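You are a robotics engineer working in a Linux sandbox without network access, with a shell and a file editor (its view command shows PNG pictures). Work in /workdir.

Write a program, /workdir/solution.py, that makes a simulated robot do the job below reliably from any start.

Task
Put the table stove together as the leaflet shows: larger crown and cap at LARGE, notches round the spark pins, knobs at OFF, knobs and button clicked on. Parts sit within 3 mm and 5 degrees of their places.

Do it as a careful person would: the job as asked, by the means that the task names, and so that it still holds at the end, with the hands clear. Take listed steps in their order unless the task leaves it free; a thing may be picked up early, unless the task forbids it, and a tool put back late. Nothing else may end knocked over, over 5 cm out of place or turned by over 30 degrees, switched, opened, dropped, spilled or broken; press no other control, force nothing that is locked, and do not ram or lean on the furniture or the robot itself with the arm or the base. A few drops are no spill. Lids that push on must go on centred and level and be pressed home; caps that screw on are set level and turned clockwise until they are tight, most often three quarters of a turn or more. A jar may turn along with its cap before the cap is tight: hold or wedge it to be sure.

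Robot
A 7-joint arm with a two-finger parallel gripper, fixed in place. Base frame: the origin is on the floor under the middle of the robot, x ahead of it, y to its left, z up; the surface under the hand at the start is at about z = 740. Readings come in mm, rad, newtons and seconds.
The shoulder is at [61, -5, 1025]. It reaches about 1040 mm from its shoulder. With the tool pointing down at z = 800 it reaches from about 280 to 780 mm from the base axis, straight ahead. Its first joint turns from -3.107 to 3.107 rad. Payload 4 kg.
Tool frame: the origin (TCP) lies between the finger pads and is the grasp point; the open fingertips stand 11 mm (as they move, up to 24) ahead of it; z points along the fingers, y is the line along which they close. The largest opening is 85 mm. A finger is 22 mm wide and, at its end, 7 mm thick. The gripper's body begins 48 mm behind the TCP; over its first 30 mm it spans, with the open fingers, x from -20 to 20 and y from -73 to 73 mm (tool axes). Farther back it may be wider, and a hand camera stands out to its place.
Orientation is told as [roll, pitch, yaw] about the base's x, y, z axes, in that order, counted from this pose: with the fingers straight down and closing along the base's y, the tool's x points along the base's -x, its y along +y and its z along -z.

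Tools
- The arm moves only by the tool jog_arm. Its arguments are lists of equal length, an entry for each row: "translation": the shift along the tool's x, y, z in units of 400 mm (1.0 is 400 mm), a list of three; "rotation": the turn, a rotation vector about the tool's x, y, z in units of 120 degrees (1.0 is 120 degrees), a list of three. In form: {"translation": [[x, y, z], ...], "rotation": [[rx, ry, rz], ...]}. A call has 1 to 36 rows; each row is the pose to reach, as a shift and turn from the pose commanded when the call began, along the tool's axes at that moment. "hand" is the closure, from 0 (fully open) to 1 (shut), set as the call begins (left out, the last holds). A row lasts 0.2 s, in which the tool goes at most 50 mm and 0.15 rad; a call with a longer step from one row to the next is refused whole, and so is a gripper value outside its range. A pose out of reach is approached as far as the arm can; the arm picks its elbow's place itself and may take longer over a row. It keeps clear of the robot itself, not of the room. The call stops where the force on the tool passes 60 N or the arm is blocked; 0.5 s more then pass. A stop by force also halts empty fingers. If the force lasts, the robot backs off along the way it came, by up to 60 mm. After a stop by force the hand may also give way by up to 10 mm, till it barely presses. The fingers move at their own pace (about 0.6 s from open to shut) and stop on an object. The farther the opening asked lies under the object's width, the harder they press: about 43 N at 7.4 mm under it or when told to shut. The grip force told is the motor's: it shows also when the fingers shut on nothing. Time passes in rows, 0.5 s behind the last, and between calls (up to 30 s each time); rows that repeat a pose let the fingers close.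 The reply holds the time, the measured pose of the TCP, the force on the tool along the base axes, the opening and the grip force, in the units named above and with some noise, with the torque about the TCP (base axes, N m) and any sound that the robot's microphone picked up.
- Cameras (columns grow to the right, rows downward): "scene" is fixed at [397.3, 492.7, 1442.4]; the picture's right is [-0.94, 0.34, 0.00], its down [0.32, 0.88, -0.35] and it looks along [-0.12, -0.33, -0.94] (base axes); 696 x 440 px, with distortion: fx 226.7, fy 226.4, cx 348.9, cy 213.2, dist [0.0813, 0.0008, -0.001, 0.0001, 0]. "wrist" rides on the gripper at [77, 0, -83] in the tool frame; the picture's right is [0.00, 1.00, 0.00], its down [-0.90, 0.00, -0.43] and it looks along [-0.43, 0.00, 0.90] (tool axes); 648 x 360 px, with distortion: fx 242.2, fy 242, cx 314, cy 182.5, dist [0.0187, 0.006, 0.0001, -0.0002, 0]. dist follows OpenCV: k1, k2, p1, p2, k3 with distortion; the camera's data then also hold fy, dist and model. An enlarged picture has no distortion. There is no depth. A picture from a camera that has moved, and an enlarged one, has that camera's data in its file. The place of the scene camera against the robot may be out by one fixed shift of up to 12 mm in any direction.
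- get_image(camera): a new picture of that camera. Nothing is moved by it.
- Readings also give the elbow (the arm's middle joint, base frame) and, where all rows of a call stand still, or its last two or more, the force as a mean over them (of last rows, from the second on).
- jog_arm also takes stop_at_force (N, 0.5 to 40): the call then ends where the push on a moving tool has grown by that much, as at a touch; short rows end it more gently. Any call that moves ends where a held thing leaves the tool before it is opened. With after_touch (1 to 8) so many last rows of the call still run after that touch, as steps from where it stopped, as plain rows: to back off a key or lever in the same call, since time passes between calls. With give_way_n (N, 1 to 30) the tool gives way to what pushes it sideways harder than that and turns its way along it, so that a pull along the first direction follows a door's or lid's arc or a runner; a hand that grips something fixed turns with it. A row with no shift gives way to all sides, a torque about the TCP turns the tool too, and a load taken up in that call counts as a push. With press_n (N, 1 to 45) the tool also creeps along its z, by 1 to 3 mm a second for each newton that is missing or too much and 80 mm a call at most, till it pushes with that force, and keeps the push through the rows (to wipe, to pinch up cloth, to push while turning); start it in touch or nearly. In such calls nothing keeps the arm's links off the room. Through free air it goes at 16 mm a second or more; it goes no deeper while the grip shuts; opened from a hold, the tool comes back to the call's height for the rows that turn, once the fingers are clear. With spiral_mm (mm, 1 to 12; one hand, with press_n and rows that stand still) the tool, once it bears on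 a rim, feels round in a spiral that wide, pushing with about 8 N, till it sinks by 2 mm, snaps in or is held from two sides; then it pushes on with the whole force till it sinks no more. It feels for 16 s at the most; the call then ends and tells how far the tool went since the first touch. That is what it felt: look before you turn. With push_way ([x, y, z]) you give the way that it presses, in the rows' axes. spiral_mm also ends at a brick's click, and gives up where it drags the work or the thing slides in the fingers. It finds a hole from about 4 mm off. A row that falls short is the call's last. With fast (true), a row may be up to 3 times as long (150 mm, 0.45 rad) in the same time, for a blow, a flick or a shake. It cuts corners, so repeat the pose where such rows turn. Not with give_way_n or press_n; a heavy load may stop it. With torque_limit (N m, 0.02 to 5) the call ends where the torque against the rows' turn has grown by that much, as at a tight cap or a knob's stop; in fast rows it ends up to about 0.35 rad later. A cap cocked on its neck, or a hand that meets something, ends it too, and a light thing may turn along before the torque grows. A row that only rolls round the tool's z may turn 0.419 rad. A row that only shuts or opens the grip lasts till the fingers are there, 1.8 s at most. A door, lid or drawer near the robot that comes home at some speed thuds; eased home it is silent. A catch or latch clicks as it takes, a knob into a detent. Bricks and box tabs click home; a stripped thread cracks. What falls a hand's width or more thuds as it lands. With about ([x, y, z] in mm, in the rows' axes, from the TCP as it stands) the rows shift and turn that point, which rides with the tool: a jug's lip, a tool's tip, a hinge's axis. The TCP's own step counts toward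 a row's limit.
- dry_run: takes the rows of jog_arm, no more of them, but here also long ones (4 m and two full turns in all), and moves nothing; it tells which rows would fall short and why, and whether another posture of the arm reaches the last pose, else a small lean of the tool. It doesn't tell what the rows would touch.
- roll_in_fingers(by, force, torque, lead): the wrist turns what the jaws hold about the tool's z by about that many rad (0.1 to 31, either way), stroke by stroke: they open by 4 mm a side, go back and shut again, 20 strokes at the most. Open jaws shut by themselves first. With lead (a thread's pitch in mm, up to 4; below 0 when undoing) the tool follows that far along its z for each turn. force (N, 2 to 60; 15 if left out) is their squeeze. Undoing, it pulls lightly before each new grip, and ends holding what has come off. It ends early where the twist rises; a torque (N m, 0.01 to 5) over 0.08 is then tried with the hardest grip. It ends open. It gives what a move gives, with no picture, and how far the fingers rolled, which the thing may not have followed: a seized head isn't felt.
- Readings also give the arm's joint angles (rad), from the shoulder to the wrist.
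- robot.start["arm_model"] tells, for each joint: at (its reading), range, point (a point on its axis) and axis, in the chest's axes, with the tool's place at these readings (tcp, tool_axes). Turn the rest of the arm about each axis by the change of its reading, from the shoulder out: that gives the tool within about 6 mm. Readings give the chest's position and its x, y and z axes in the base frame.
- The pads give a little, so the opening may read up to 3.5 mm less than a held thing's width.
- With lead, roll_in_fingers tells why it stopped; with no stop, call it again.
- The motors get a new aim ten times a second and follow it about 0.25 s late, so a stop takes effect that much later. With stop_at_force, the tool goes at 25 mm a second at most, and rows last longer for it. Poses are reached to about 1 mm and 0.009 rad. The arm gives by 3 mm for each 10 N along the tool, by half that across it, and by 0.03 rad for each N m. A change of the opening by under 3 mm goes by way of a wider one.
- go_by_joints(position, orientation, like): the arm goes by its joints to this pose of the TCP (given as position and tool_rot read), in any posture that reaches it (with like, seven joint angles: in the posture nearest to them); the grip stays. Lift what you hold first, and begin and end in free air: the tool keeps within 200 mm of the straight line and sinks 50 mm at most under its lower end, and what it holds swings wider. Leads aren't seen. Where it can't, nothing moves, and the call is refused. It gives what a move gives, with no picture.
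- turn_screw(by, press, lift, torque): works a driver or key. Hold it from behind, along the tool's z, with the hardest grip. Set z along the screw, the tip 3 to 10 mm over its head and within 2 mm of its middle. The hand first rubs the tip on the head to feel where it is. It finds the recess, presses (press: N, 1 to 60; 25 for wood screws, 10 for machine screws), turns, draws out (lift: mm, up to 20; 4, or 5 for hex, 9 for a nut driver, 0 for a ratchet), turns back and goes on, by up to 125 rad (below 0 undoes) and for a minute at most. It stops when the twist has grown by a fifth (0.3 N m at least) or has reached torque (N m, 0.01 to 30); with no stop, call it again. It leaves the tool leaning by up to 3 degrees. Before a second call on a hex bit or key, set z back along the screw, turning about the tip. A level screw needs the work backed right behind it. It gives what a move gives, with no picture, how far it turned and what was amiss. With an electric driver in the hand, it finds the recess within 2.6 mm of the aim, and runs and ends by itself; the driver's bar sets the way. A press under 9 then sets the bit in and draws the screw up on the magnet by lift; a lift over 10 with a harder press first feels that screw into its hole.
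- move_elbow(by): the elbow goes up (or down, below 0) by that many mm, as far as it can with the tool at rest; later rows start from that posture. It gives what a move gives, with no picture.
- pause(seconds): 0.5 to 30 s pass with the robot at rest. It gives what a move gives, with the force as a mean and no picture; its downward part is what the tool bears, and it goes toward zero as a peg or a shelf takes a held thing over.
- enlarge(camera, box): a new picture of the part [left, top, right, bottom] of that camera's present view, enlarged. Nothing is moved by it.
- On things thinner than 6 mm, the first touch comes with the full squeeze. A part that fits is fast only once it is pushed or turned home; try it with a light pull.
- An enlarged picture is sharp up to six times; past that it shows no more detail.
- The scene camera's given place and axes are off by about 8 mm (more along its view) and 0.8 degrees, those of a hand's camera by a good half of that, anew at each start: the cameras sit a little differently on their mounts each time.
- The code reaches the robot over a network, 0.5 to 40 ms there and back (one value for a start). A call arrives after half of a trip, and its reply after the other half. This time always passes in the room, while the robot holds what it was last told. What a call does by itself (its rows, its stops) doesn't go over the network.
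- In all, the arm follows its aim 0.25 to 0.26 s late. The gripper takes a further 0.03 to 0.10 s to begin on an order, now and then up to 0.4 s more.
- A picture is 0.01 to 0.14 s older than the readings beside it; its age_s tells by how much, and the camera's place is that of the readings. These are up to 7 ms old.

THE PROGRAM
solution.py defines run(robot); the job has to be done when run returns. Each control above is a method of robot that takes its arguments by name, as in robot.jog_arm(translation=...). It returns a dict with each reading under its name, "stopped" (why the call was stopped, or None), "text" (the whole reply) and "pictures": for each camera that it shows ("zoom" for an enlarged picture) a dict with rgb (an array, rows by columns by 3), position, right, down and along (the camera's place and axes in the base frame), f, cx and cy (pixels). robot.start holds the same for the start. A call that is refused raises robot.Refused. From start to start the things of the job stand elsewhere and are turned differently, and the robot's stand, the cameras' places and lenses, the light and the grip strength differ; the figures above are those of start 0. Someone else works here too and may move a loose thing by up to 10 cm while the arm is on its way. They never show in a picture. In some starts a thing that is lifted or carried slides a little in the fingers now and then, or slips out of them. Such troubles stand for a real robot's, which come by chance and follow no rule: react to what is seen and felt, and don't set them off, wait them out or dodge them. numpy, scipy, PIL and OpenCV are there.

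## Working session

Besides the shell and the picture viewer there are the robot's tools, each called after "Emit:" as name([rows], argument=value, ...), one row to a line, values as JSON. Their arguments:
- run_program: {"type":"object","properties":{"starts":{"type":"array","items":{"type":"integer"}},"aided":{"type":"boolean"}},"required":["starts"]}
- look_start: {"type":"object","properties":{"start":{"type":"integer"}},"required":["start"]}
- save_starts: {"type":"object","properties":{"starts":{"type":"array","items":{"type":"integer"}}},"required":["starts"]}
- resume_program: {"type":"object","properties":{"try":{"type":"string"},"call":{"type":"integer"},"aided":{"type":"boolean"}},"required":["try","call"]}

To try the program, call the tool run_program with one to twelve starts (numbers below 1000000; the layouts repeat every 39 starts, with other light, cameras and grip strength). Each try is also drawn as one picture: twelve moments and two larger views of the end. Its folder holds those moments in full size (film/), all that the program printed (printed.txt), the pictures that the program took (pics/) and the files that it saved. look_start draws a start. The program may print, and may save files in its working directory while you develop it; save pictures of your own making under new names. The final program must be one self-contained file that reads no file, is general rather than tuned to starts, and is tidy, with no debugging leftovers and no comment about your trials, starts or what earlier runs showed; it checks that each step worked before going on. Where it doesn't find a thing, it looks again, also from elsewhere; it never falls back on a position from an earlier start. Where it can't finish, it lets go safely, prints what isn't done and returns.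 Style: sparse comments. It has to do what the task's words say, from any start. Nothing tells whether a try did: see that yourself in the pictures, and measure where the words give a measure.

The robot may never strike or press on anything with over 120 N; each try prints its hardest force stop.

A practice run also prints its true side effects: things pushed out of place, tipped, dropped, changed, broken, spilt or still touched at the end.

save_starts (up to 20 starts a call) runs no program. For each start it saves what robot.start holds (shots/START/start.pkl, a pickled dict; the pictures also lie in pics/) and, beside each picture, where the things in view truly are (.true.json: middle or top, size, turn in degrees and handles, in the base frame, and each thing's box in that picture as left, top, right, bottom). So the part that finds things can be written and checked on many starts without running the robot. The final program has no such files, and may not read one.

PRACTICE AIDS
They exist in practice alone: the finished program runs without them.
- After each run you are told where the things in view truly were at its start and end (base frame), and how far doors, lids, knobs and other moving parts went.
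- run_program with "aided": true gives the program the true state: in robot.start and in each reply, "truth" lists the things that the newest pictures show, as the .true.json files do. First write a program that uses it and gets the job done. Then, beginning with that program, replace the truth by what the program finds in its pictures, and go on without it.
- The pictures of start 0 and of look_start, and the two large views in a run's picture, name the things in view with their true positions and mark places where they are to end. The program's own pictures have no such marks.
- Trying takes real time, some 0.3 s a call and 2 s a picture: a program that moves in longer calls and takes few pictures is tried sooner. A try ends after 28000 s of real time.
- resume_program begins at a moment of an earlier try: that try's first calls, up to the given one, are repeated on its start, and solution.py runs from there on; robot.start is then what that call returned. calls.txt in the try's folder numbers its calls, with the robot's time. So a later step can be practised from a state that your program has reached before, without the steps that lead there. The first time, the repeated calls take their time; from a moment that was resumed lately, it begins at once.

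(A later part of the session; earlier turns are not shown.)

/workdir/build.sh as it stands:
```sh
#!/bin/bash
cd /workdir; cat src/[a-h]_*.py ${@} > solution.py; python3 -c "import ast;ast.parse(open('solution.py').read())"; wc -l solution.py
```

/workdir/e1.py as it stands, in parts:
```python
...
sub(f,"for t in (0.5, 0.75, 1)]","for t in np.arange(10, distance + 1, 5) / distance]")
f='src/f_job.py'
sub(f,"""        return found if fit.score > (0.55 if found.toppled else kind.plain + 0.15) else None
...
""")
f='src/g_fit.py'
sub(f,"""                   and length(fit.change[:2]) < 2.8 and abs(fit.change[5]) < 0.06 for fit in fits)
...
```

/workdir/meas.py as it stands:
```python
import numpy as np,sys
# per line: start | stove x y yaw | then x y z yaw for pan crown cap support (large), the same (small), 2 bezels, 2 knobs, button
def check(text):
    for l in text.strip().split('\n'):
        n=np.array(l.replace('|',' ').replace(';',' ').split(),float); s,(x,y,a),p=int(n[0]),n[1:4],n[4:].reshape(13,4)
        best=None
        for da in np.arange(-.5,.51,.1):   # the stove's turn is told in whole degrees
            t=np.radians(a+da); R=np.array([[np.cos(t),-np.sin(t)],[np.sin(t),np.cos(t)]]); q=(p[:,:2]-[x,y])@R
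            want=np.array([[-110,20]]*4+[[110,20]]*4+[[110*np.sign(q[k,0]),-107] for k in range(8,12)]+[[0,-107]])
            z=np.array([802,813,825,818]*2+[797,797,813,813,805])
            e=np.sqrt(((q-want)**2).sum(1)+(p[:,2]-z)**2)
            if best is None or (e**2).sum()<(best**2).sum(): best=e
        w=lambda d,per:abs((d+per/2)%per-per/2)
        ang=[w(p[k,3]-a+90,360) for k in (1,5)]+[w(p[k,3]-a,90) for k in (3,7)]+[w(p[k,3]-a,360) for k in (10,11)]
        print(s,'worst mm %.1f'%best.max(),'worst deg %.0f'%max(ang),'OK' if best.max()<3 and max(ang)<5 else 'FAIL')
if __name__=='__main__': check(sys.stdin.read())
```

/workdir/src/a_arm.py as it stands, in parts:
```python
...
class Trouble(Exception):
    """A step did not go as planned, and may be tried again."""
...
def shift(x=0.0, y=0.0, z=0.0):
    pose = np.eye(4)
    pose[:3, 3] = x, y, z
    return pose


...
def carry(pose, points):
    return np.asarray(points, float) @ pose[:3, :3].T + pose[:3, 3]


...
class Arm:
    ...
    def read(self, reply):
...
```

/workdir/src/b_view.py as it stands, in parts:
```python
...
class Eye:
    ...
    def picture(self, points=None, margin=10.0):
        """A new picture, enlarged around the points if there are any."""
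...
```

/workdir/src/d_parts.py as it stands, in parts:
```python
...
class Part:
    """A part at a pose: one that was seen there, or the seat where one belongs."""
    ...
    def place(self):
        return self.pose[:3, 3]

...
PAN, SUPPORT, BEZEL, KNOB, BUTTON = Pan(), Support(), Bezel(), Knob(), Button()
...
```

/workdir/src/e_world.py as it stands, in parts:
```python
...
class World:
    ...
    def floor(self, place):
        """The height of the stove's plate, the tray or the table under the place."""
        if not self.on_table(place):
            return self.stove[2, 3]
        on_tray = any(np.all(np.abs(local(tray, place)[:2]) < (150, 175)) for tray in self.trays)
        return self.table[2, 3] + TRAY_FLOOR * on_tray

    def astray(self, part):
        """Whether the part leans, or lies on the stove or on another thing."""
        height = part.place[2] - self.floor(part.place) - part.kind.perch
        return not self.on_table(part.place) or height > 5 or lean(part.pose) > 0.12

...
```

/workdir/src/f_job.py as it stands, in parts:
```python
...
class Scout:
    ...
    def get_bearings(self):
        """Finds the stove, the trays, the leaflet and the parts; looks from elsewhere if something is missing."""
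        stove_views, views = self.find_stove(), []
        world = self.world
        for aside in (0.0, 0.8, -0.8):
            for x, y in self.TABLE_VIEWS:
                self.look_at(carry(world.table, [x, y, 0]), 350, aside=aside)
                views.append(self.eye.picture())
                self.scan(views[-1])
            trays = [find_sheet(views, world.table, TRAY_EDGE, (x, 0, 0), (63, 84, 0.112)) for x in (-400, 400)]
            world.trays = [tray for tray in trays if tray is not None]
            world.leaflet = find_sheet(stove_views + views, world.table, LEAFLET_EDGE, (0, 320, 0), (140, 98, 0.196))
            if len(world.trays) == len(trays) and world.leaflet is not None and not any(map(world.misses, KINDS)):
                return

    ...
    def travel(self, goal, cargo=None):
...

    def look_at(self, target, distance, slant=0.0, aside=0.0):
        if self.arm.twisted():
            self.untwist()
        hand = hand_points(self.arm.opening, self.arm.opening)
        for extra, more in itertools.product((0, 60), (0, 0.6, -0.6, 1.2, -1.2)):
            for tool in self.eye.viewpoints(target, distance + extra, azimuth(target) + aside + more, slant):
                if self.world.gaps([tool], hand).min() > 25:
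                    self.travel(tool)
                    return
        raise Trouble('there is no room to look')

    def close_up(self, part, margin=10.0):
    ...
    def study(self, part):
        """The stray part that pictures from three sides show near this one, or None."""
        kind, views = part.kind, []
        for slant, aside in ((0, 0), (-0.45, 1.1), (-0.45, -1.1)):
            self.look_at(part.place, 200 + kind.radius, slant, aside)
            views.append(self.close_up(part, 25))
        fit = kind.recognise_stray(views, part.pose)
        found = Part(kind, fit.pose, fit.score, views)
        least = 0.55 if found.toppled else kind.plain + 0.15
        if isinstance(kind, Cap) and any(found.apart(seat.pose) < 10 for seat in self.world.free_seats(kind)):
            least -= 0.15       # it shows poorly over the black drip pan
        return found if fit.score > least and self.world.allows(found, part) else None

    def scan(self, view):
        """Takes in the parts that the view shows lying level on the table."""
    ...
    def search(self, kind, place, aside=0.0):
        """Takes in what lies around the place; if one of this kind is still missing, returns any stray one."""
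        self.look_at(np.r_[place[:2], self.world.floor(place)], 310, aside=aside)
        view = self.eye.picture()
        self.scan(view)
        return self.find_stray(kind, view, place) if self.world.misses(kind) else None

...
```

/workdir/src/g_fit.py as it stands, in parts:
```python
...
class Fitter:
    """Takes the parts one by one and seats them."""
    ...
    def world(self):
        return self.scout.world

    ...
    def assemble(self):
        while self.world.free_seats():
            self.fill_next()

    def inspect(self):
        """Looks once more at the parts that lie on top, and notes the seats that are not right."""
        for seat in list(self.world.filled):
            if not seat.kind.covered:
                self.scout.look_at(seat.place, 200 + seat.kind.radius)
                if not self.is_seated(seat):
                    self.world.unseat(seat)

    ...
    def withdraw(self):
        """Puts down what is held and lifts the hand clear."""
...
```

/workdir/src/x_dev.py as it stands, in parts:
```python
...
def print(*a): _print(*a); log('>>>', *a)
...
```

Emit:
run_program(starts=[224,225,226,227,228,229,230,231,232,233,234,235], aided=false)

```text
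start 224: the program ran to its end; ended at 478 s after 361 calls; force stops 0; side effects: none; picture: runs/052_start224/film.png
truly, at the start (base frame, mm): table stove middle [375.0, 354.0, 780.0], turned -46.0 degrees; drip pan middle [-28.0, 609.0, 751.0], turned -45.0 degrees; large notched crown middle [253.0, 645.0, 754.0], turned -170.0 degrees; large flame cap middle [188.0, 580.0, 750.0], turned -45.0 degrees; square pan support middle [116.0, 720.0, 767.0], turned -45.0 degrees; knob bezel middle [131.0, 513.0, 753.0], turned -45.0 degrees; drip pan middle [637.0, -56.0, 751.0], turned -45.0 degrees; small notched crown middle [673.0, 225.0, 754.0], turned -100.0 degrees; small flame cap middle [608.0, 160.0, 750.0], turned -45.0 degrees; square pan support middle [774.0, 65.0, 766.0], turned -51.0 degrees; knob bezel middle [541.0, 103.0, 753.0], turned -45.0 degrees; pointer knob middle [64.0, 386.0, 752.0], turned 115.0 degrees; pointer knob middle [450.0, 0.0, 752.0], turned 27.0 degrees; spark button middle [529.0, -16.0, 751.0], turned 106.0 degrees
truly, at the end (base frame, mm): table stove middle [375.0, 354.0, 780.0], turned -46.0 degrees; drip pan middle [314.0, 447.0, 802.0], turned -72.0 degrees; large notched crown middle [314.0, 447.0, 813.0], turned -136.0 degrees; large flame cap middle [315.0, 446.0, 825.0], turned -82.0 degrees; square pan support middle [313.0, 447.0, 818.0], turned -46.0 degrees; knob bezel middle [223.0, 359.0, 797.0], turned -81.0 degrees; drip pan middle [467.0, 289.0, 802.0], turned 0.0 degrees; small notched crown middle [467.0, 289.0, 813.0], turned -136.0 degrees; small flame cap middle [467.0, 289.0, 825.0], turned -8.0 degrees; square pan support middle [466.0, 290.0, 818.0], turned -46.0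 degrees; knob bezel middle [376.0, 201.0, 797.0], turned 39.0 degrees; pointer knob middle [222.0, 359.0, 813.0], turned -45.0 degrees; pointer knob middle [375.0, 201.0, 813.0], turned -46.0 degrees; spark button middle [298.0, 280.0, 805.0], turned 120.0 degrees; stove leaflet middle [544.0, 642.0, 873.0], turned -46.0 degrees
Trying again: the drip pan is not between the fingers.
The stove is put together.

start 225: the program ran to its end; ended at 466 s after 355 calls; force stops 0; side effects: none; picture: runs/052_start225/film.png
truly, at the start (base frame, mm): table stove middle [445.0, 36.0, 780.0], turned -88.0 degrees; drip pan middle [298.0, 515.0, 751.0], turned -104.0 degrees; large notched crown middle [535.0, 327.0, 754.0], turned 145.0 degrees; large flame cap middle [443.0, 327.0, 750.0], turned -90.0 degrees; square pan support middle [491.0, 477.0, 767.0], turned -90.0 degrees; knob bezel middle [355.0, 320.0, 753.0], turned -90.0 degrees; drip pan middle [311.0, -440.0, 751.0], turned -90.0 degrees; small notched crown middle [574.0, -242.0, 754.0], turned 133.0 degrees; small flame cap middle [443.0, -267.0, 750.0], turned -90.0 degrees; square pan support middle [491.0, -417.0, 767.0], turned -90.0 degrees; knob bezel middle [355.0, -260.0, 753.0], turned -90.0 degrees; pointer knob middle [217.0, 388.0, 752.0], turned -177.0 degrees; pointer knob middle [232.0, -193.0, 752.0], turned 72.0 degrees; spark button middle [285.0, -321.0, 751.0], turned 178.0 degrees; small burner tray middle [415.0, -365.0, 745.0], turned -90.0 degrees; stove leaflet middle [724.0, 29.0, 873.0], turned -91.0 degrees
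truly, at the end (base frame, mm): table stove middle [445.0, 36.0, 780.0], turned -88.0 degrees; drip pan middle [462.0, 147.0, 802.0], turned 134.0 degrees; large notched crown middle [462.0, 147.0, 813.0], turned -178.0 degrees; large flame cap middle [461.0, 146.0, 825.0], turned -124.0 degrees; square pan support middle [461.0, 146.0, 818.0], turned -88.0 degrees; knob bezel middle [334.0, 143.0, 797.0], turned -148.0 degrees; drip pan middle [468.0, -73.0, 802.0], turned -37.0 degrees; small notched crown middle [468.0, -73.0, 813.0], turned -178.0 degrees; small flame cap middle [467.0, -73.0, 825.0], turned -46.0 degrees; square pan support middle [468.0, -73.0, 818.0], turned -88.0 degrees; knob bezel middle [342.0, -77.0, 797.0], turned -18.0 degrees; pointer knob middle [335.0, 142.0, 813.0], turned -88.0 degrees; pointer knob middle [342.0, -78.0, 813.0], turned -88.0 degrees; spark button middle [338.0, 32.0, 805.0], turned -123.0 degrees; stove leaflet middle [724.0, 29.0, 873.0], turned -91.0 degrees
Trying again: the large crown is not where it was seen.
The stove is put together.

start 226: the program ran to its end; ended at 474 s after 359 calls; force stops 0; side effects: none; picture: runs/052_start226/film.png
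truly, at the start (base frame, mm): table stove middle [375.0, 417.0, 780.0], turned -45.0 degrees; drip pan middle [3.0, 656.0, 751.0], turned 31.0 degrees; large notched crown middle [264.0, 684.0, 754.0], turned 136.0 degrees; large flame cap middle [188.0, 651.0, 750.0], turned -45.0 degrees; square pan support middle [116.0, 791.0, 767.0], turned -45.0 degrees; knob bezel middle [131.0, 583.0, 753.0], turned -45.0 degrees; drip pan middle [637.0, 15.0, 751.0], turned -45.0 degrees; small notched crown middle [711.0, 374.0, 750.0], turned 87.0 degrees; small flame cap middle [672.0, 258.0, 750.0], turned -21.0 degrees; square pan support middle [804.0, 125.0, 766.0], turned 130.0 degrees; knob bezel middle [541.0, 173.0, 753.0], turned -45.0 degrees; pointer knob middle [11.0, 509.0, 752.0], turned -52.0 degrees; pointer knob middle [511.0, 71.0, 756.0], turned -57.0 degrees; spark button middle [595.0, 131.0, 751.0], turned 140.0 degrees; small burner tray middle [657.0, 141.0, 745.0], turned -45.0 degrees
truly, at the end (base frame, mm): table stove middle [375.0, 417.0, 780.0], turned -45.0 degrees; drip pan middle [311.0, 510.0, 802.0], turned -3.0 degrees; large notched crown middle [311.0, 509.0, 813.0], turned -135.0 degrees; large flame cap middle [312.0, 510.0, 825.0], turned -80.0 degrees; square pan support middle [312.0, 510.0, 818.0], turned -45.0 degrees; knob bezel middle [221.0, 419.0, 797.0], turned -109.0 degrees; drip pan middle [467.0, 354.0, 802.0], turned 52.0 degrees; small notched crown middle [467.0, 354.0, 813.0], turned -135.0 degrees; small flame cap middle [467.0, 355.0, 825.0], turned 15.0 degrees; square pan support middle [467.0, 355.0, 818.0], turned -135.0 degrees; knob bezel middle [378.0, 264.0, 797.0], turned 0.0 degrees; pointer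 knob middle [221.0, 419.0, 813.0], turned -45.0 degrees; pointer knob middle [377.0, 264.0, 813.0], turned -45.0 degrees; spark button middle [299.0, 342.0, 805.0], turned -177.0 degrees; stove leaflet middle [573.0, 624.0, 873.0], turned -51.0 degrees
Trying again: the drip pan is not where it was seen.
The stove is put together.

start 227: the program ran to its end; ended at 531 s after 378 calls; force stops 0; side effects: none; picture: runs/052_start227/film.png
truly, at the start (base frame, mm): table stove middle [560.0, 130.0, 780.0], turned -90.0 degrees; drip pan middle [476.0, 583.0, 751.0], turned -92.0 degrees; large notched crown middle [672.0, 429.0, 754.0], turned 86.0 degrees; large flame cap middle [593.0, 427.0, 750.0], turned -90.0 degrees; square pan support middle [641.0, 577.0, 767.0], turned -90.0 degrees; knob bezel middle [505.0, 420.0, 753.0], turned -90.0 degrees; drip pan middle [461.0, -340.0, 751.0], turned -90.0 degrees; small notched crown middle [782.0, -209.0, 750.0], turned -4.0 degrees; small flame cap middle [593.0, -167.0, 750.0], turned -90.0 degrees; square pan support middle [630.0, -359.0, 766.0], turned -91.0 degrees; knob bezel middle [505.0, -160.0, 753.0], turned -90.0 degrees; pointer knob middle [373.0, 263.0, 752.0], turned -42.0 degrees; pointer knob middle [420.0, -135.0, 756.0], turned 80.0 degrees; spark button middle [450.0, -206.0, 751.0], turned -3.0 degrees; small burner tray middle [565.0, -265.0, 745.0], turned -90.0 degrees; stove leaflet middle [899.0, 126.0, 873.0], turned -81.0 degrees
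truly, at the end (base frame, mm): table stove middle [560.0, 130.0, 780.0], turned -90.0 degrees; drip pan middle [581.0, 240.0, 802.0], turned -112.0 degrees; large notched crown middle [580.0, 240.0, 813.0], turned -179.0 degrees; large flame cap middle [581.0, 240.0, 825.0], turned -122.0 degrees; square pan support middle [581.0, 240.0, 818.0], turned -90.0 degrees; knob bezel middle [452.0, 240.0, 797.0], turned -110.0 degrees; drip pan middle [581.0, 20.0, 802.0], turned -52.0 degrees; small notched crown middle [580.0, 20.0, 813.0], turned -179.0 degrees; small flame cap middle [581.0, 20.0, 825.0], turned -41.0 degrees; square pan support middle [581.0, 21.0, 818.0], turned -90.0 degrees; knob bezel middle [454.0, 20.0, 797.0], turned -90.0 degrees; pointer knob middle [453.0, 240.0, 813.0], turned -90.0 degrees; pointer knob middle [453.0, 20.0, 813.0], turned -91.0 degrees; spark button middle [453.0, 130.0, 805.0], turned 26.0 degrees
The stove is put together.

start 228: the program ran to its end; ended at 608 s after 455 calls; force stops 0; side effects: none; picture: runs/052_start228/film.png
truly, at the start (base frame, mm): table stove middle [339.0, 382.0, 780.0], turned -45.0 degrees; drip pan middle [-19.0, 607.0, 751.0], turned -90.0 degrees; large notched crown middle [237.0, 705.0, 754.0], turned -139.0 degrees; large flame cap middle [153.0, 613.0, 750.0], turned -48.0 degrees; square pan support middle [88.0, 757.0, 767.0], turned -48.0 degrees; knob bezel middle [92.0, 549.0, 753.0], turned -48.0 degrees; drip pan middle [602.0, -21.0, 751.0], turned -45.0 degrees; small notched crown middle [688.0, 325.0, 750.0], turned 165.0 degrees; small flame cap middle [588.0, 193.0, 750.0], turned 24.0 degrees; square pan support middle [713.0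, 123.0, 767.0], turned -45.0 degrees; knob bezel middle [506.0, 138.0, 753.0], turned -45.0 degrees; pointer knob middle [74.0, 388.0, 752.0], turned 179.0 degrees; pointer knob middle [447.0, 115.0, 756.0], turned 103.0 degrees; spark button middle [499.0, 64.0, 751.0], turned 133.0 degrees; stove leaflet middle [544.0, 583.0, 873.0], turned -42.0 degrees
truly, at the end (base frame, mm): table stove middle [339.0, 382.0, 780.0], turned -45.0 degrees; drip pan middle [275.0, 474.0, 802.0], turned -83.0 degrees; large notched crown middle [275.0, 474.0, 813.0], turned -135.0 degrees; large flame cap middle [276.0, 474.0, 825.0], turned -107.0 degrees; square pan support middle [276.0, 473.0, 818.0], turned -45.0 degrees; knob bezel middle [186.0, 384.0, 797.0], turned -73.0 degrees; drip pan middle [431.0, 318.0, 802.0], turned -2.0 degrees; small notched crown middle [432.0, 319.0, 813.0], turned -135.0 degrees; small flame cap middle [432.0, 320.0, 825.0], turned 34.0 degrees; square pan support middle [432.0, 318.0, 818.0], turned -45.0 degrees; knob bezel middle [342.0, 229.0, 797.0], turned 30.0 degrees; pointer knob middle [186.0, 384.0, 813.0], turned -45.0 degrees; pointer knob middle [342.0, 228.0, 813.0], turned -45.0 degrees; spark button middle [264.0, 306.0, 805.0], turned 173.0 degrees; stove leaflet middle [544.0, 583.0, 873.0], turned -42.0 degrees
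Trying again: the drip pan slipped out of the fingers.
Trying again: the large cap slipped out of the fingers.
Trying again: the large cap slipped out of the fingers.
Trying again: the arm was stopped on its way: stopped in row 8: the held thing left the tool; the commanded pose is now the measured one.
The stove is put together.

start 229: the program ran to its end; ended at 461 s after 337 calls; force stops 0; side effects: none; picture: runs/052_start229/film.png
truly, at the start (base frame, mm): table stove middle [460.0, -20.0, 780.0], turned -90.0 degrees; drip pan middle [353.0, 466.0, 751.0], turned 150.0 degrees; large notched crown middle [693.0, 243.0, 750.0], turned 32.0 degrees; large flame cap middle [586.0, 258.0, 750.0], turned 121.0 degrees; square pan support middle [541.0, 427.0, 767.0], turned -90.0 degrees; knob bezel middle [405.0, 270.0, 753.0], turned -90.0 degrees; drip pan middle [371.0, -487.0, 751.0], turned -91.0 degrees; small notched crown middle [591.0, -289.0, 754.0], turned -31.0 degrees; small flame cap middle [506.0, -317.0, 750.0], turned -91.0 degrees; square pan support middle [546.0, -558.0, 766.0], turned 17.0 degrees; knob bezel middle [418.0, -308.0, 753.0], turned -91.0 degrees; pointer knob middle [420.0, 330.0, 756.0], turned 2.0 degrees; pointer knob middle [270.0, -320.0, 752.0], turned 141.0 degrees; spark button middle [273.0, -479.0, 747.0], turned -6.0 degrees; small burner tray middle [476.0, -414.0, 745.0], turned -91.0 degrees
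truly, at the end (base frame, mm): table stove middle [460.0, -20.0, 780.0], turned -90.0 degrees; drip pan middle [481.0, 91.0, 802.0], turned 99.0 degrees; large notched crown middle [480.0, 89.0, 813.0], turned -180.0 degrees; large flame cap middle [480.0, 89.0, 825.0], turned 52.0 degrees; square pan support middle [480.0, 89.0, 818.0], turned -90.0 degrees; knob bezel middle [352.0, 90.0, 797.0], turned -160.0 degrees; drip pan middle [479.0, -130.0, 802.0], turned -49.0 degrees; small notched crown middle [480.0, -131.0, 813.0], turned 180.0 degrees; small flame cap middle [480.0, -131.0, 825.0], turned -60.0 degrees; square pan support middle [480.0, -129.0, 818.0], turned 0.0 degrees; knob bezel middle [353.0, -130.0, 797.0], turned -21.0 degrees; pointer knob middle [353.0, 90.0, 813.0], turned -90.0 degrees; pointer knob middle [353.0, -130.0, 813.0], turned -90.0 degrees; spark button middle [353.0, -20.0, 805.0], turned 6.0 degrees; stove leaflet middle [738.0, -30.0, 873.0], turned -90.0 degrees
The stove is put together.

start 230: the program ran to its end; ended at 494 s after 365 calls; force stops 0; side effects: none; picture: runs/052_start230/film.png
truly, at the start (base frame, mm): table stove middle [293.0, 411.0, 780.0], turned -46.0 degrees; drip pan middle [-77.0, 658.0, 751.0], turned 43.0 degrees; large notched crown middle [211.0, 726.0, 754.0], turned 44.0 degrees; large flame cap middle [134.0, 673.0, 750.0], turned 116.0 degrees; square pan support middle [45.0, 791.0, 767.0], turned -45.0 degrees; knob bezel middle [60.0, 583.0, 753.0], turned -45.0 degrees; drip pan middle [549.0, 23.0, 751.0], turned 11.0 degrees; small notched crown middle [588.0, 322.0, 754.0], turned 16.0 degrees; small flame cap middle [537.0, 231.0, 750.0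], turned -45.0 degrees; square pan support middle [677.0, 158.0, 767.0], turned -45.0 degrees; knob bezel middle [470.0, 173.0, 753.0], turned -45.0 degrees; pointer knob middle [-23.0, 470.0, 752.0], turned -55.0 degrees; pointer knob middle [394.0, 130.0, 756.0], turned -141.0 degrees; spark button middle [382.0, 52.0, 747.0], turned -156.0 degrees; small burner tray middle [587.0, 141.0, 745.0], turned -45.0 degrees
truly, at the end (base frame, mm): table stove middle [293.0, 412.0, 780.0], turned -46.0 degrees; drip pan middle [230.0, 504.0, 802.0], turned 7.0 degrees; large notched crown middle [229.0, 505.0, 813.0], turned -136.0 degrees; large flame cap middle [229.0, 504.0, 825.0], turned 100.0 degrees; square pan support middle [230.0, 504.0, 818.0], turned -45.0 degrees; knob bezel middle [139.0, 415.0, 797.0], turned -100.0 degrees; drip pan middle [385.0, 347.0, 802.0], turned 24.0 degrees; small notched crown middle [383.0, 348.0, 813.0], turned -136.0 degrees; small flame cap middle [384.0, 349.0, 825.0], turned 0.0 degrees; square pan support middle [384.0, 347.0, 818.0], turned -46.0 degrees; knob bezel middle [293.0, 259.0, 797.0], turned 10.0 degrees; pointer knob middle [139.0, 415.0, 813.0], turned -46.0 degrees; pointer knob middle [293.0, 258.0, 813.0], turned -46.0 degrees; spark button middle [216.0, 337.0, 805.0], turned -109.0 degrees
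Trying again: the drip pan slipped out of the fingers.
The stove is put together.

start 231: the program ran to its end; ended at 9860 s after 4683 calls; force stops 0; side effects: th knob0 on the floor; picture: runs/052_start231/film.png
truly, at the start (base frame, mm): table stove middle [315.0, 440.0, 780.0], turned -45.0 degrees; drip pan middle [-63.0, 715.0, 751.0], turned -45.0 degrees; large notched crown middle [235.0, 780.0, 754.0], turned -31.0 degrees; large flame cap middle [153.0, 686.0, 750.0], turned -45.0 degrees; square pan support middle [81.0, 826.0, 767.0], turned -45.0 degrees; knob bezel middle [95.0, 619.0, 753.0], turned -45.0 degrees; drip pan middle [593.0, 53.0, 751.0], turned -46.0 degrees; small notched crown middle [659.0, 442.0, 750.0], turned -125.0 degrees; small flame cap middle [581.0, 264.0, 750.0], turned 68.0 degrees; square pan support middle [706.0, 195.0, 767.0], turned -46.0 degrees; knob bezel middle [499.0, 212.0, 753.0], turned -46.0 degrees; pointer knob middle [-24.0, 532.0, 752.0], turned 104.0 degrees; pointer knob middle [447.0, 146.0, 756.0], turned 45.0 degrees; spark button middle [555.0, 188.0, 751.0], turned -143.0 degrees
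truly, at the end (base frame, mm): table stove middle [315.0, 440.0, 780.0], turned -45.0 degrees; drip pan middle [251.0, 532.0, 802.0], turned -91.0 degrees; large notched crown middle [251.0, 531.0, 813.0], turned -136.0 degrees; large flame cap middle [251.0, 532.0, 825.0], turned -72.0 degrees; square pan support middle [252.0, 531.0, 818.0], turned -45.0 degrees; knob bezel middle [162.0, 443.0, 797.0], turned -110.0 degrees; drip pan middle [407.0, 376.0, 802.0], turned -3.0 degrees; small flame cap middle [405.0, 375.0, 825.0], turned 113.0 degrees; square pan support middle [406.0, 376.0, 818.0], turned -45.0 degrees; knob bezel middle [316.0, 286.0, 797.0], turned 9.0 degrees; pointer knob middle [161.0, 443.0, 813.0], turned -45.0 degrees; spark button middle [555.0, 188.0, 751.0], turned -143.0 degrees; blue napkin middle [149.0, 1075.0, 762.0]; large burner tray middle [64.0, 735.0, 745.0], turned -45.0 degrees
Trying again: the arm was stopped on its way: stopped in row 7: the held thing left the tool; the commanded pose is now the measured one.
Trying again: there is no room to look.
Trying again: there is no room to look.
Trying again: there is no room to look.
Trying again: there is no room to look.
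Trying again: there is no room to look.
Trying again: there is no room to look.
Trying again: there is no room to look.
Trying again: there is no room to look.
Trying again: there is no room to look.
Trying again: there is no room to look.
Trying again: there is no room to look.
Trying again: there is no room to look.
Trying again: there is no room to look.
Trying again: there is no room to look.
Trying again: there is no room to look.
Trying again: there is no room to look.
Stopped: the knob could not be seated. Not in place: knob, spark button.

start 232: the program ran to its end; ended at 492 s after 364 calls; force stops 0; side effects: none; picture: runs/052_start232/film.png
truly, at the start (base frame, mm): table stove middle [415.0, 30.0, 780.0], turned -89.0 degrees; drip pan middle [289.0, 513.0, 751.0], turned -14.0 degrees; large notched crown middle [530.0, 319.0, 754.0], turned 160.0 degrees; large flame cap middle [425.0, 328.0, 750.0], turned -89.0 degrees; square pan support middle [485.0, 542.0, 766.0], turned 82.0 degrees; knob bezel middle [338.0, 319.0, 753.0], turned -89.0 degrees; drip pan middle [311.0, -440.0, 751.0], turned -90.0 degrees; small notched crown middle [631.0, -255.0, 750.0], turned 151.0 degrees; small flame cap middle [443.0, -267.0, 750.0], turned -90.0 degrees; square pan support middle [498.0, -476.0, 766.0], turned -83.0 degrees; knob bezel middle [355.0, -260.0, 753.0], turned -90.0 degrees; pointer knob middle [226.0, 131.0, 752.0], turned -4.0 degrees; pointer knob middle [277.0, -277.0, 756.0], turned -142.0 degrees; spark button middle [339.0, -342.0, 751.0], turned -60.0 degrees; small burner tray middle [415.0, -365.0, 745.0], turned -90.0 degrees
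truly, at the end (base frame, mm): table stove middle [415.0, 30.0, 780.0], turned -89.0 degrees; drip pan middle [432.0, 141.0, 802.0], turned -133.0 degrees; large notched crown middle [433.0, 141.0, 813.0], turned -179.0 degrees; large flame cap middle [433.0, 141.0, 825.0], turned -129.0 degrees; square pan support middle [433.0, 141.0, 818.0], turned 1.0 degrees; knob bezel middle [306.0, 138.0, 797.0], turned -58.0 degrees; drip pan middle [438.0, -80.0, 802.0], turned 63.0 degrees; small notched crown middle [437.0, -79.0, 813.0], turned -179.0 degrees; small flame cap middle [437.0, -79.0, 825.0], turned -40.0 degrees; square pan support middle [438.0, -79.0, 818.0], turned 1.0 degrees; knob bezel middle [311.0, -82.0, 797.0], turned -59.0 degrees; pointer knob middle [306.0, 138.0, 813.0], turned -89.0 degrees; pointer knob middle [311.0, -82.0, 813.0], turned -89.0 degrees; spark button middle [308.0, 28.0, 805.0], turned -6.0 degrees; stove leaflet middle [763.0, 25.0, 873.0], turned -80.0 degrees
Trying again: the arm was stopped on its way: stopped in row 8: the held thing left the tool; the commanded pose is now the measured one.
The stove is put together.

start 233: the program ran to its end; ended at 440 s after 338 calls; force stops 0; side effects: none; picture: runs/052_start233/film.png
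truly, at the start (base frame, mm): table stove middle [443.0, -24.0, 780.0], turned -90.0 degrees; drip pan middle [361.0, 374.0, 751.0], turned -164.0 degrees; large notched crown middle [585.0, 277.0, 754.0], turned 145.0 degrees; large flame cap middle [493.0, 277.0, 750.0], turned -90.0 degrees; square pan support middle [541.0, 427.0, 767.0], turned -90.0 degrees; knob bezel middle [405.0, 270.0, 753.0], turned -90.0 degrees; drip pan middle [361.0, -490.0, 751.0], turned -90.0 degrees; small notched crown middle [600.0, -301.0, 754.0], turned -71.0 degrees; small flame cap middle [493.0, -317.0, 750.0], turned -90.0 degrees; square pan support middle [541.0, -467.0, 767.0], turned -90.0 degrees; knob bezel middle [405.0, -310.0, 753.0], turned -90.0 degrees; pointer knob middle [267.0, 88.0, 752.0], turned -8.0 degrees; pointer knob middle [337.0, -310.0, 756.0], turned -60.0 degrees; spark button middle [347.0, -359.0, 751.0], turned -135.0 degrees; small burner tray middle [465.0, -415.0, 745.0], turned -90.0 degrees
truly, at the end (base frame, mm): table stove middle [443.0, -24.0, 780.0], turned -90.0 degrees; drip pan middle [462.0, 86.0, 802.0], turned 164.0 degrees; large notched crown middle [463.0, 86.0, 813.0], turned 179.0 degrees; large flame cap middle [463.0, 84.0, 825.0], turned -138.0 degrees; square pan support middle [463.0, 86.0, 818.0], turned -90.0 degrees; knob bezel middle [336.0, 86.0, 797.0], turned -70.0 degrees; drip pan middle [463.0, -134.0, 802.0], turned -2.0 degrees; small notched crown middle [463.0, -134.0, 813.0], turned 180.0 degrees; small flame cap middle [463.0, -135.0, 825.0], turned -59.0 degrees; square pan support middle [463.0, -134.0, 818.0], turned -90.0 degrees; knob bezel middle [336.0, -135.0, 797.0], turned -70.0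 degrees; pointer knob middle [336.0, 86.0, 813.0], turned -90.0 degrees; pointer knob middle [336.0, -134.0, 813.0], turned -90.0 degrees; spark button middle [336.0, -24.0, 805.0], turned -95.0 degrees; stove leaflet middle [804.0, 1.0, 873.0], turned -80.0 degrees
The stove is put together.

start 234: the program ran to its end; ended at 461 s after 349 calls; force stops 0; side effects: none; picture: runs/052_start234/film.png
truly, at the start (base frame, mm): table stove middle [445.0, 84.0, 780.0], turned -89.0 degrees; drip pan middle [361.0, 550.0, 751.0], turned -90.0 degrees; large notched crown middle [698.0, 349.0, 750.0], turned -27.0 degrees; large flame cap middle [493.0, 377.0, 750.0], turned -90.0 degrees; square pan support middle [541.0, 527.0, 767.0], turned -90.0 degrees; knob bezel middle [405.0, 370.0, 753.0], turned -90.0 degrees; drip pan middle [352.0, -405.0, 751.0], turned 39.0 degrees; small notched crown middle [673.0, -226.0, 750.0], turned 169.0 degrees; small flame cap middle [539.0, -224.0, 750.0], turned -122.0 degrees; square pan support middle [540.0, -364.0, 767.0], turned -89.0 degrees; knob bezel middle [403.0, -208.0, 753.0], turned -89.0 degrees; pointer knob middle [410.0, 433.0, 756.0], turned -148.0 degrees; pointer knob middle [344.0, -210.0, 756.0], turned 75.0 degrees; spark button middle [414.0, -276.0, 751.0], turned 110.0 degrees; stove leaflet middle [774.0, 68.0, 873.0], turned -85.0 degrees
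truly, at the end (base frame, mm): table stove middle [445.0, 84.0, 780.0], turned -89.0 degrees; drip pan middle [464.0, 194.0, 802.0], turned 160.0 degrees; large notched crown middle [464.0, 193.0, 813.0], turned -179.0 degrees; large flame cap middle [465.0, 194.0, 825.0], turned -128.0 degrees; square pan support middle [464.0, 193.0, 818.0], turned -89.0 degrees; knob bezel middle [337.0, 192.0, 797.0], turned -149.0 degrees; drip pan middle [467.0, -26.0, 802.0], turned 93.0 degrees; small notched crown middle [467.0, -27.0, 813.0], turned -179.0 degrees; small flame cap middle [466.0, -27.0, 825.0], turned -72.0 degrees; square pan support middle [467.0, -26.0, 818.0], turned -89.0 degrees; knob bezel middle [340.0, -28.0, 797.0], turned -119.0 degrees; pointer knob middle [337.0, 192.0, 813.0], turned -89.0 degrees; pointer knob middle [340.0, -28.0, 813.0], turned -89.0 degrees; spark button middle [338.0, 82.0, 805.0], turned 157.0 degrees; stove leaflet middle [774.0, 68.0, 873.0], turned -85.0 degrees
The stove is put together.

start 235: the program ran to its end; ended at 475 s after 354 calls; force stops 0; side effects: none; picture: runs/052_start235/film.png
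truly, at the start (base frame, mm): table stove middle [478.0, 81.0, 780.0], turned -90.0 degrees; drip pan middle [361.0, 550.0, 751.0], turned -90.0 degrees; large notched crown middle [620.0, 362.0, 754.0], turned -165.0 degrees; large flame cap middle [493.0, 377.0, 750.0], turned -90.0 degrees; square pan support middle [541.0, 527.0, 767.0], turned -90.0 degrees; knob bezel middle [405.0, 370.0, 753.0], turned -90.0 degrees; drip pan middle [349.0, -394.0, 751.0], turned -150.0 degrees; small notched crown middle [668.0, -224.0, 750.0], turned 8.0 degrees; small flame cap middle [490.0, -194.0, 750.0], turned 142.0 degrees; square pan support middle [553.0, -443.0, 766.0], turned -178.0 degrees; knob bezel middle [405.0, -210.0, 753.0], turned -90.0 degrees; pointer knob middle [333.0, 415.0, 756.0], turned 65.0 degrees; pointer knob middle [324.0, -207.0, 756.0], turned 19.0 degrees; spark button middle [311.0, -278.0, 751.0], turned -164.0 degrees; large burner tray middle [465.0, 475.0, 745.0], turned -90.0 degrees; stove leaflet middle [736.0, 99.0, 873.0], turned -89.0 degrees
truly, at the end (base frame, mm): table stove middle [478.0, 81.0, 780.0], turned -90.0 degrees; drip pan middle [497.0, 191.0, 802.0], turned -134.0 degrees; large notched crown middle [497.0, 191.0, 813.0], turned -180.0 degrees; large flame cap middle [496.0, 190.0, 825.0], turned -131.0 degrees; square pan support middle [496.0, 191.0, 818.0], turned -90.0 degrees; knob bezel middle [370.0, 191.0, 797.0], turned -149.0 degrees; drip pan middle [499.0, -30.0, 802.0], turned -112.0 degrees; small notched crown middle [498.0, -29.0, 813.0], turned -180.0 degrees; small flame cap middle [499.0, -30.0, 825.0], turned -102.0 degrees; square pan support middle [499.0, -28.0, 818.0], turned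 -180.0 degrees; knob bezel middle [371.0, -30.0, 797.0], turned -10.0 degrees; pointer knob middle [370.0, 191.0, 813.0], turned -90.0 degrees; pointer knob middle [371.0, -29.0, 813.0], turned -90.0 degrees; spark button middle [371.0, 81.0, 805.0], turned -153.0 degrees; stove leaflet middle [736.0, 99.0, 873.0], turned -89.0 degrees
Trying again: the arm was stopped on its way: stopped in row 2: the held thing left the tool; the commanded pose is now the measured one.
The stove is put together.
```

```bash
cd /workdir; python3 meas.py <<'E'
224 | 375 354 -46 | 314 447 802 0; 314 447 813 -136; 315 446 825 0; 313 447 818 -46; 467 289 802 0; 467 289 813 -136; 467 289 825 0; 466 290 818 -46; 223 359 797 0; 376 201 797 0; 222 359 813 -45; 375 201 813 -46; 298 280 805 0
225 | 445 36 -88 | 462 147 802 0; 462 147 813 -178; 461 146 825 0; 461 146 818 -88; 468 -73 802 0; 468 -73 813 -178; 467 -73 825 0; 468 -73 818 -88; 334 143 797 0; 342 -77 797 0; 335 142 813 -88; 342 -78 813 -88; 338 32 805 0
226 | 375 417 -45 | 311 510 802 0; 311 509 813 -135; 312 510 825 0; 312 510 818 -45; 467 354 802 0; 467 354 813 -135; 467 355 825 0; 467 355 818 -135; 221 419 797 0; 378 264 797 0; 221 419 813 -45; 377 264 813 -45; 299 342 805 0
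227 | 560 130 -90 | 581 240 802 0; 580 240 813 -179; 581 240 825 0; 581 240 818 -90; 581 20 802 0; 580 20 813 -179; 581 20 825 0; 581 21 818 -90; 452 240 797 0; 454 20 797 0; 453 240 813 -90; 453 20 813 -91; 453 130 805 0
228 | 339 382 -45 | 275 474 802 0; 275 474 813 -135; 276 474 825 0; 276 473 818 -45; 431 318 802 0; 432 319 813 -135; 432 320 825 0; 432 318 818 -45; 186 384 797 0; 342 229 797 0; 186 384 813 -45; 342 228 813 -45; 264 306 805 0
229 | 460 -20 -90 | 481 91 802 0; 480 89 813 -180; 480 89 825 0; 480 89 818 -90; 479 -130 802 0; 480 -131 813 180; 480 -131 825 0; 480 -129 818 0; 352 90 797 0; 353 -130 797 0; 353 90 813 -90; 353 -130 813 -90; 353 -20 805 0
230 | 293 412 -46 | 230 504 802 0; 229 505 813 -136; 229 504 825 0; 230 504 818 -45; 385 347 802 0; 383 348 813 -136; 384 349 825 0; 384 347 818 -46; 139 415 797 0; 293 259 797 0; 139 415 813 -46; 293 258 813 -46; 216 337 805 0
232 | 415 30 -89 | 432 141 802 0; 433 141 813 -179; 433 141 825 0; 433 141 818 1; 438 -80 802 0; 437 -79 813 -179; 437 -79 825 0; 438 -79 818 1; 306 138 797 0; 311 -82 797 0; 306 138 813 -89; 311 -82 813 -89; 308 28 805 0
233 | 443 -24 -90 | 462 86 802 0; 463 86 813 179; 463 84 825 0; 463 86 818 -90; 463 -134 802 0; 463 -134 813 180; 463 -135 825 0; 463 -134 818 -90; 336 86 797 0; 336 -135 797 0; 336 86 813 -90; 336 -134 813 -90; 336 -24 805 0
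234 | 445 84 -89 | 464 194 802 0; 464 193 813 -179; 465 194 825 0; 464 193 818 -89; 467 -26 802 0; 467 -27 813 -179; 466 -27 825 0; 467 -26 818 -89; 337 192 797 0; 340 -28 797 0; 337 192 813 -89; 340 -28 813 -89; 338 82 805 0
235 | 478 81 -90 | 497 191 802 0; 497 191 813 -180; 496 190 825 0; 496 191 818 -90; 499 -30 802 0; 498 -29 813 -180; 499 -30 825 0; 499 -28 818 -180; 370 191 797 0; 371 -30 797 0; 370 191 813 -90; 371 -29 813 -90; 371 81 805 0
E
python3 - <<'E'
L=[l.split() for l in open('/workdir/runs/052_start231/calls.txt')]
g=[(int(l[0]),float(l[1])) for l in L if l[-1]=='get_image']
print(len(g)); print([(a[0],b[0]-a[0],round(b[1]-a[1])) for a,b in zip(g[13:50],g[14:51])])
E
ls runs/052_start231/pics | wc -l; ls runs/052_start231/pics | grep wrist.png | sort -n | sed -n 14,30p | tr '\n' ' '
```

```text
224 worst mm 2.4 worst deg 1 OK
225 worst mm 1.5 worst deg 0 OK
226 worst mm 1.5 worst deg 0 OK
227 worst mm 1.3 worst deg 1 OK
228 worst mm 1.6 worst deg 0 OK
229 worst mm 1.4 worst deg 0 OK
230 worst mm 1.5 worst deg 1 OK
232 worst mm 0.9 worst deg 0 OK
233 worst mm 2.0 worst deg 1 OK
234 worst mm 1.6 worst deg 0 OK
235 worst mm 1.7 worst deg 0 OK
163
[(42, 226, 310), (268, 32, 63), (300, 47, 80), (347, 38, 76), (385, 38, 77), (423, 31, 65), (454, 38, 78), (492, 17, 33), (509, 25, 50), (534, 38, 83), (572, 24, 49), (596, 40, 83), (636, 32, 67), (668, 38, 79), (706, 15, 30), (721, 34, 72), (755, 39, 82), (794, 24, 50), (818, 38, 79), (856, 39, 84), (895, 39, 87), (934, 39, 84), (973, 7, 15), (980, 18, 34), (998, 24, 50), (1022, 27, 58), (1049, 10, 17), (1059, 12, 20), (1071, 13, 20), (1084, 12, 19), (1096, 7, 16), (1103, 30, 60), (1133, 38, 78), (1171, 31, 66), (1202, 31, 64), (1233, 38, 78), (1271, 26, 49)]
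5200
043_wrist.png 050_wrist.png 305_wrist.png 340_wrist.png 390_wrist.png 430_wrist.png 470_wrist.png 503_wrist.png 543_wrist.png 561_wrist.png 587_wrist.png 627_wrist.png 651_wrist.png 693_wrist.png 726_wrist.png 765_wrist.png 781_wrist.png 
```

View /workdir/runs/052_start231/film.png

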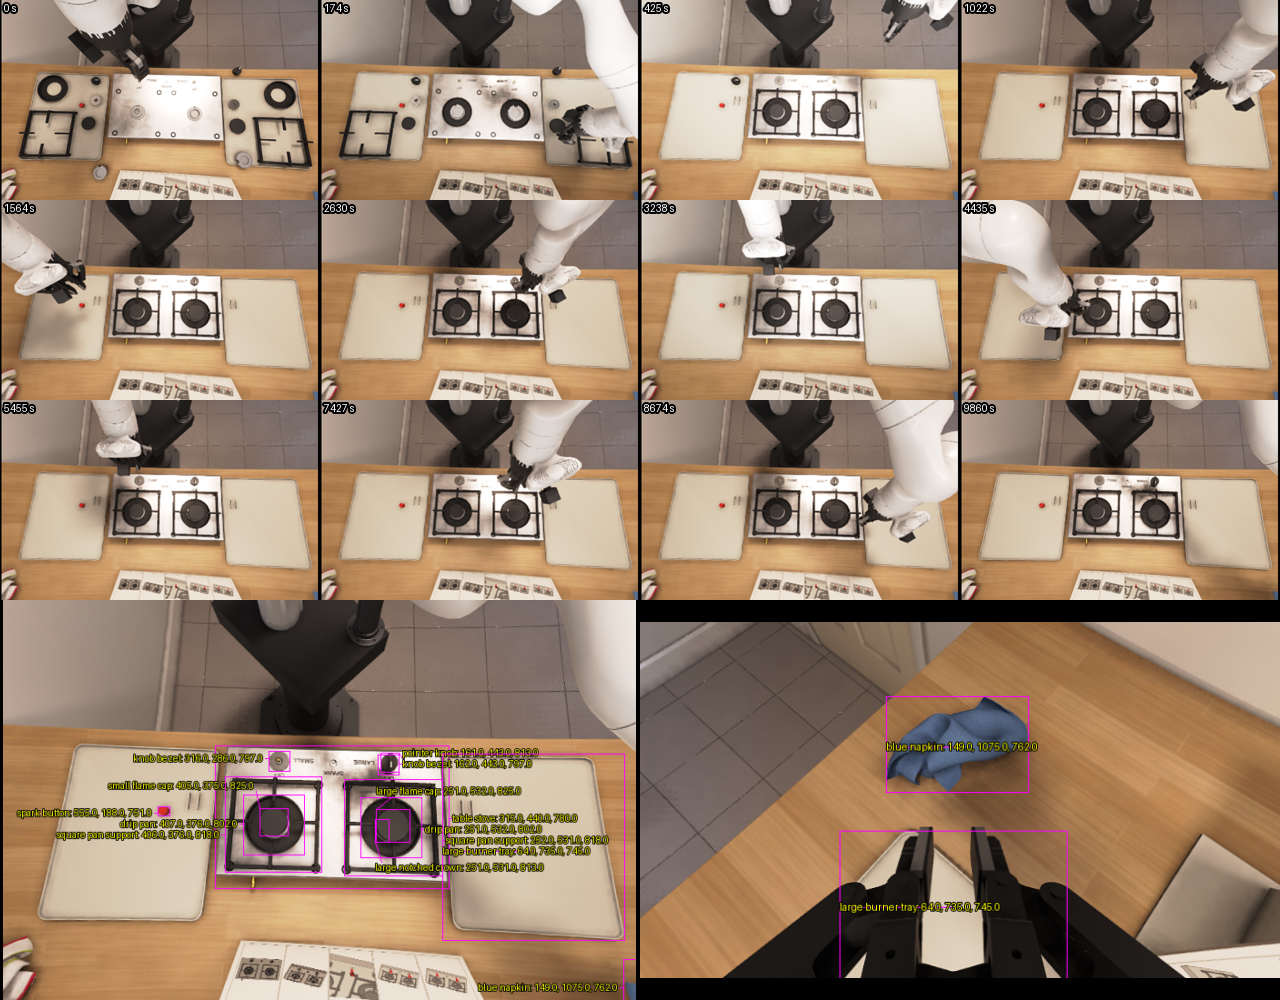

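```bash
cd /workdir && python3 - <<'E'
def rep(f,a,b):
    s=open(f).read(); assert s.count(a)==1,(f,a,s.count(a)); open(f,'w').write(s.replace(a,b))
f='src/f_job.py'
rep(f,'''    def look_at(self, target, distance, slant=0.0, aside=0.0):
''','''    def look_at(self, target, distance, slant=0.0, aside=0.0):
        """Points the camera at the target; returns whether there was room for that."""
''')
rep(f,'''                    self.travel(tool)
                    return
        raise Trouble('there is no room to look')
''','''                    self.travel(tool)
                    return True
        return False
''')
rep(f,'''                self.look_at(carry(world.table, [x, y, 0]), 350, aside=aside)
                views.append(self.eye.picture())
                self.scan(views[-1])
''','''                if self.look_at(carry(world.table, [x, y, 0]), 350, aside=aside):
                    views.append(self.eye.picture())
                    self.scan(views[-1])
''')
rep(f,'''            self.look_at(part.place, 200 + kind.radius, slant, aside)
''','''            if not self.look_at(part.place, 200 + kind.radius, slant, aside):
                return None
''')
rep(f,'''        self.look_at(np.r_[place[:2], self.world.floor(place)], 310, aside=aside)
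''','''        if not self.look_at(np.r_[place[:2], self.world.floor(place)], 310, aside=aside):
            return None
''')
rep(f,'''        world = self.world
        if world.astray(part):
            found = self.study(part)
        else:
            self.look_at(part.place, 200 + part.kind.radius)
''','''        world, found = self.world, None
        if world.astray(part):
            found = self.study(part)
        elif self.look_at(part.place, 200 + part.kind.radius):
''')
rep('src/g_fit.py','''            if not seat.kind.covered:
                self.scout.look_at(seat.place, 200 + seat.kind.radius)
''','''            if not seat.kind.covered and self.scout.look_at(seat.place, 200 + seat.kind.radius):
''')
E
grep -n "look_at" src/[a-h]_*.py
cat > src/x_lost.py <<'E'

def run(robot):
    f = Fitter(robot); f.scout.get_bearings(); w = f.world
    for xy in ((149, 1075), (200, 1150), (700, 850)):
        print('study', xy, f.scout.study(Part(KNOB, shift(*xy, 760))))
    looks = []
    def blind(kind, place, aside=0.0):
        looks.append(f.scout.look_at(np.r_[place[:2], w.floor(place)], 310, aside=aside))
    f.scout.search = blind
    w.loose = [p for p in w.loose if p.kind is not PAN]; w.leads = []
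    try: f.assemble()
    except Stuck as s: f.withdraw(); print('stuck', s, len(looks), sum(looks))
E
./build.sh src/x_lost.py
```

```text
src/f_job.py:48:                if self.look_at(carry(world.table, [x, y, 0]), 350, aside=aside):
src/f_job.py:112:    def look_at(self, target, distance, slant=0.0, aside=0.0):
src/f_job.py:140:            if not self.look_at(part.place, 200 + kind.radius, slant, aside):
src/f_job.py:193:        if not self.look_at(np.r_[place[:2], self.world.floor(place)], 310, aside=aside):
src/f_job.py:204:        elif self.look_at(part.place, 200 + part.kind.radius):
src/g_fit.py:338:            if not seat.kind.covered and self.scout.look_at(seat.place, 200 + seat.kind.radius):
src/g_fit.py:343:        self.scout.look_at(self.world.stove[:3, 3], 350)
2032 solution.py
```

Emit:
run_program(starts=[231], aided=true)

```text
start 231: the program ran to its end; ended at 154 s after 87 calls; force stops 0; side effects: none; picture: runs/053_start231/film.png
truly, at the start (base frame, mm): table stove middle [315.0, 440.0, 780.0], turned -45.0 degrees; drip pan middle [-63.0, 715.0, 751.0], turned -45.0 degrees; large notched crown middle [235.0, 780.0, 754.0], turned -31.0 degrees; large flame cap middle [153.0, 686.0, 750.0], turned -45.0 degrees; square pan support middle [81.0, 826.0, 767.0], turned -45.0 degrees; knob bezel middle [95.0, 619.0, 753.0], turned -45.0 degrees; drip pan middle [593.0, 53.0, 751.0], turned -46.0 degrees; small notched crown middle [659.0, 442.0, 750.0], turned -125.0 degrees; small flame cap middle [581.0, 264.0, 750.0], turned 68.0 degrees; square pan support middle [706.0, 195.0, 767.0], turned -46.0 degrees; knob bezel middle [499.0, 212.0, 753.0], turned -46.0 degrees; pointer knob middle [-24.0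, 532.0, 752.0], turned 104.0 degrees; pointer knob middle [447.0, 146.0, 756.0], turned 45.0 degrees; spark button middle [555.0, 188.0, 751.0], turned -143.0 degrees
truly, at the end (base frame, mm): table stove middle [315.0, 440.0, 780.0], turned -45.0 degrees; drip pan middle [-63.0, 715.0, 751.0], turned -45.0 degrees; large notched crown middle [235.0, 780.0, 754.0], turned -31.0 degrees; large flame cap middle [153.0, 686.0, 750.0], turned -45.0 degrees; square pan support middle [81.0, 826.0, 767.0], turned -45.0 degrees; knob bezel middle [95.0, 619.0, 753.0], turned -45.0 degrees; drip pan middle [593.0, 53.0, 751.0], turned -46.0 degrees; small notched crown middle [659.0, 442.0, 750.0], turned -125.0 degrees; small flame cap middle [581.0, 264.0, 750.0], turned 68.0 degrees; square pan support middle [706.0, 195.0, 767.0], turned -46.0 degrees; knob bezel middle [499.0, 212.0, 753.0], turned -46.0 degrees; pointer knob middle [-24.0, 532.0, 752.0], turned 104.0 degrees; pointer knob middle [447.0, 146.0, 756.0], turned 45.0 degrees; spark button middle [555.0, 188.0, 751.0], turned -143.0 degrees; small burner tray middle [615.0, 179.0, 745.0], turned -46.0 degrees; striped cloth middle [952.0, 252.0, 763.0]
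study (149, 1075) None
study (200, 1150) None
study (700, 850) None
stuck no drip pan was found 36 36
```

```bash
cd /workdir && ./build.sh && python3 lint.py; awk 'length>120' solution.py | wc -l; cp -r src old/src_054; cp solution.py old/solution_054.py; tail -12 solution.py
```

```text
2020 solution.py
unused local find_sheet row 1154
unused def run
unused local turned_as_seen view 872
0
        self.rise(100)


def run(robot):
    fitter = Fitter(robot)
    try:
        fitter.work()
        print('The stove is put together.')
    except Exception as reason:     # whatever it was, the hand has to end empty and clear
        fitter.withdraw()
        left = [seat.kind.name for seat in fitter.world.free_seats()] if fitter.world else ['all parts']
        print(f'Stopped: {reason}. Not in place: {", ".join(left) or "nothing"}.')
```

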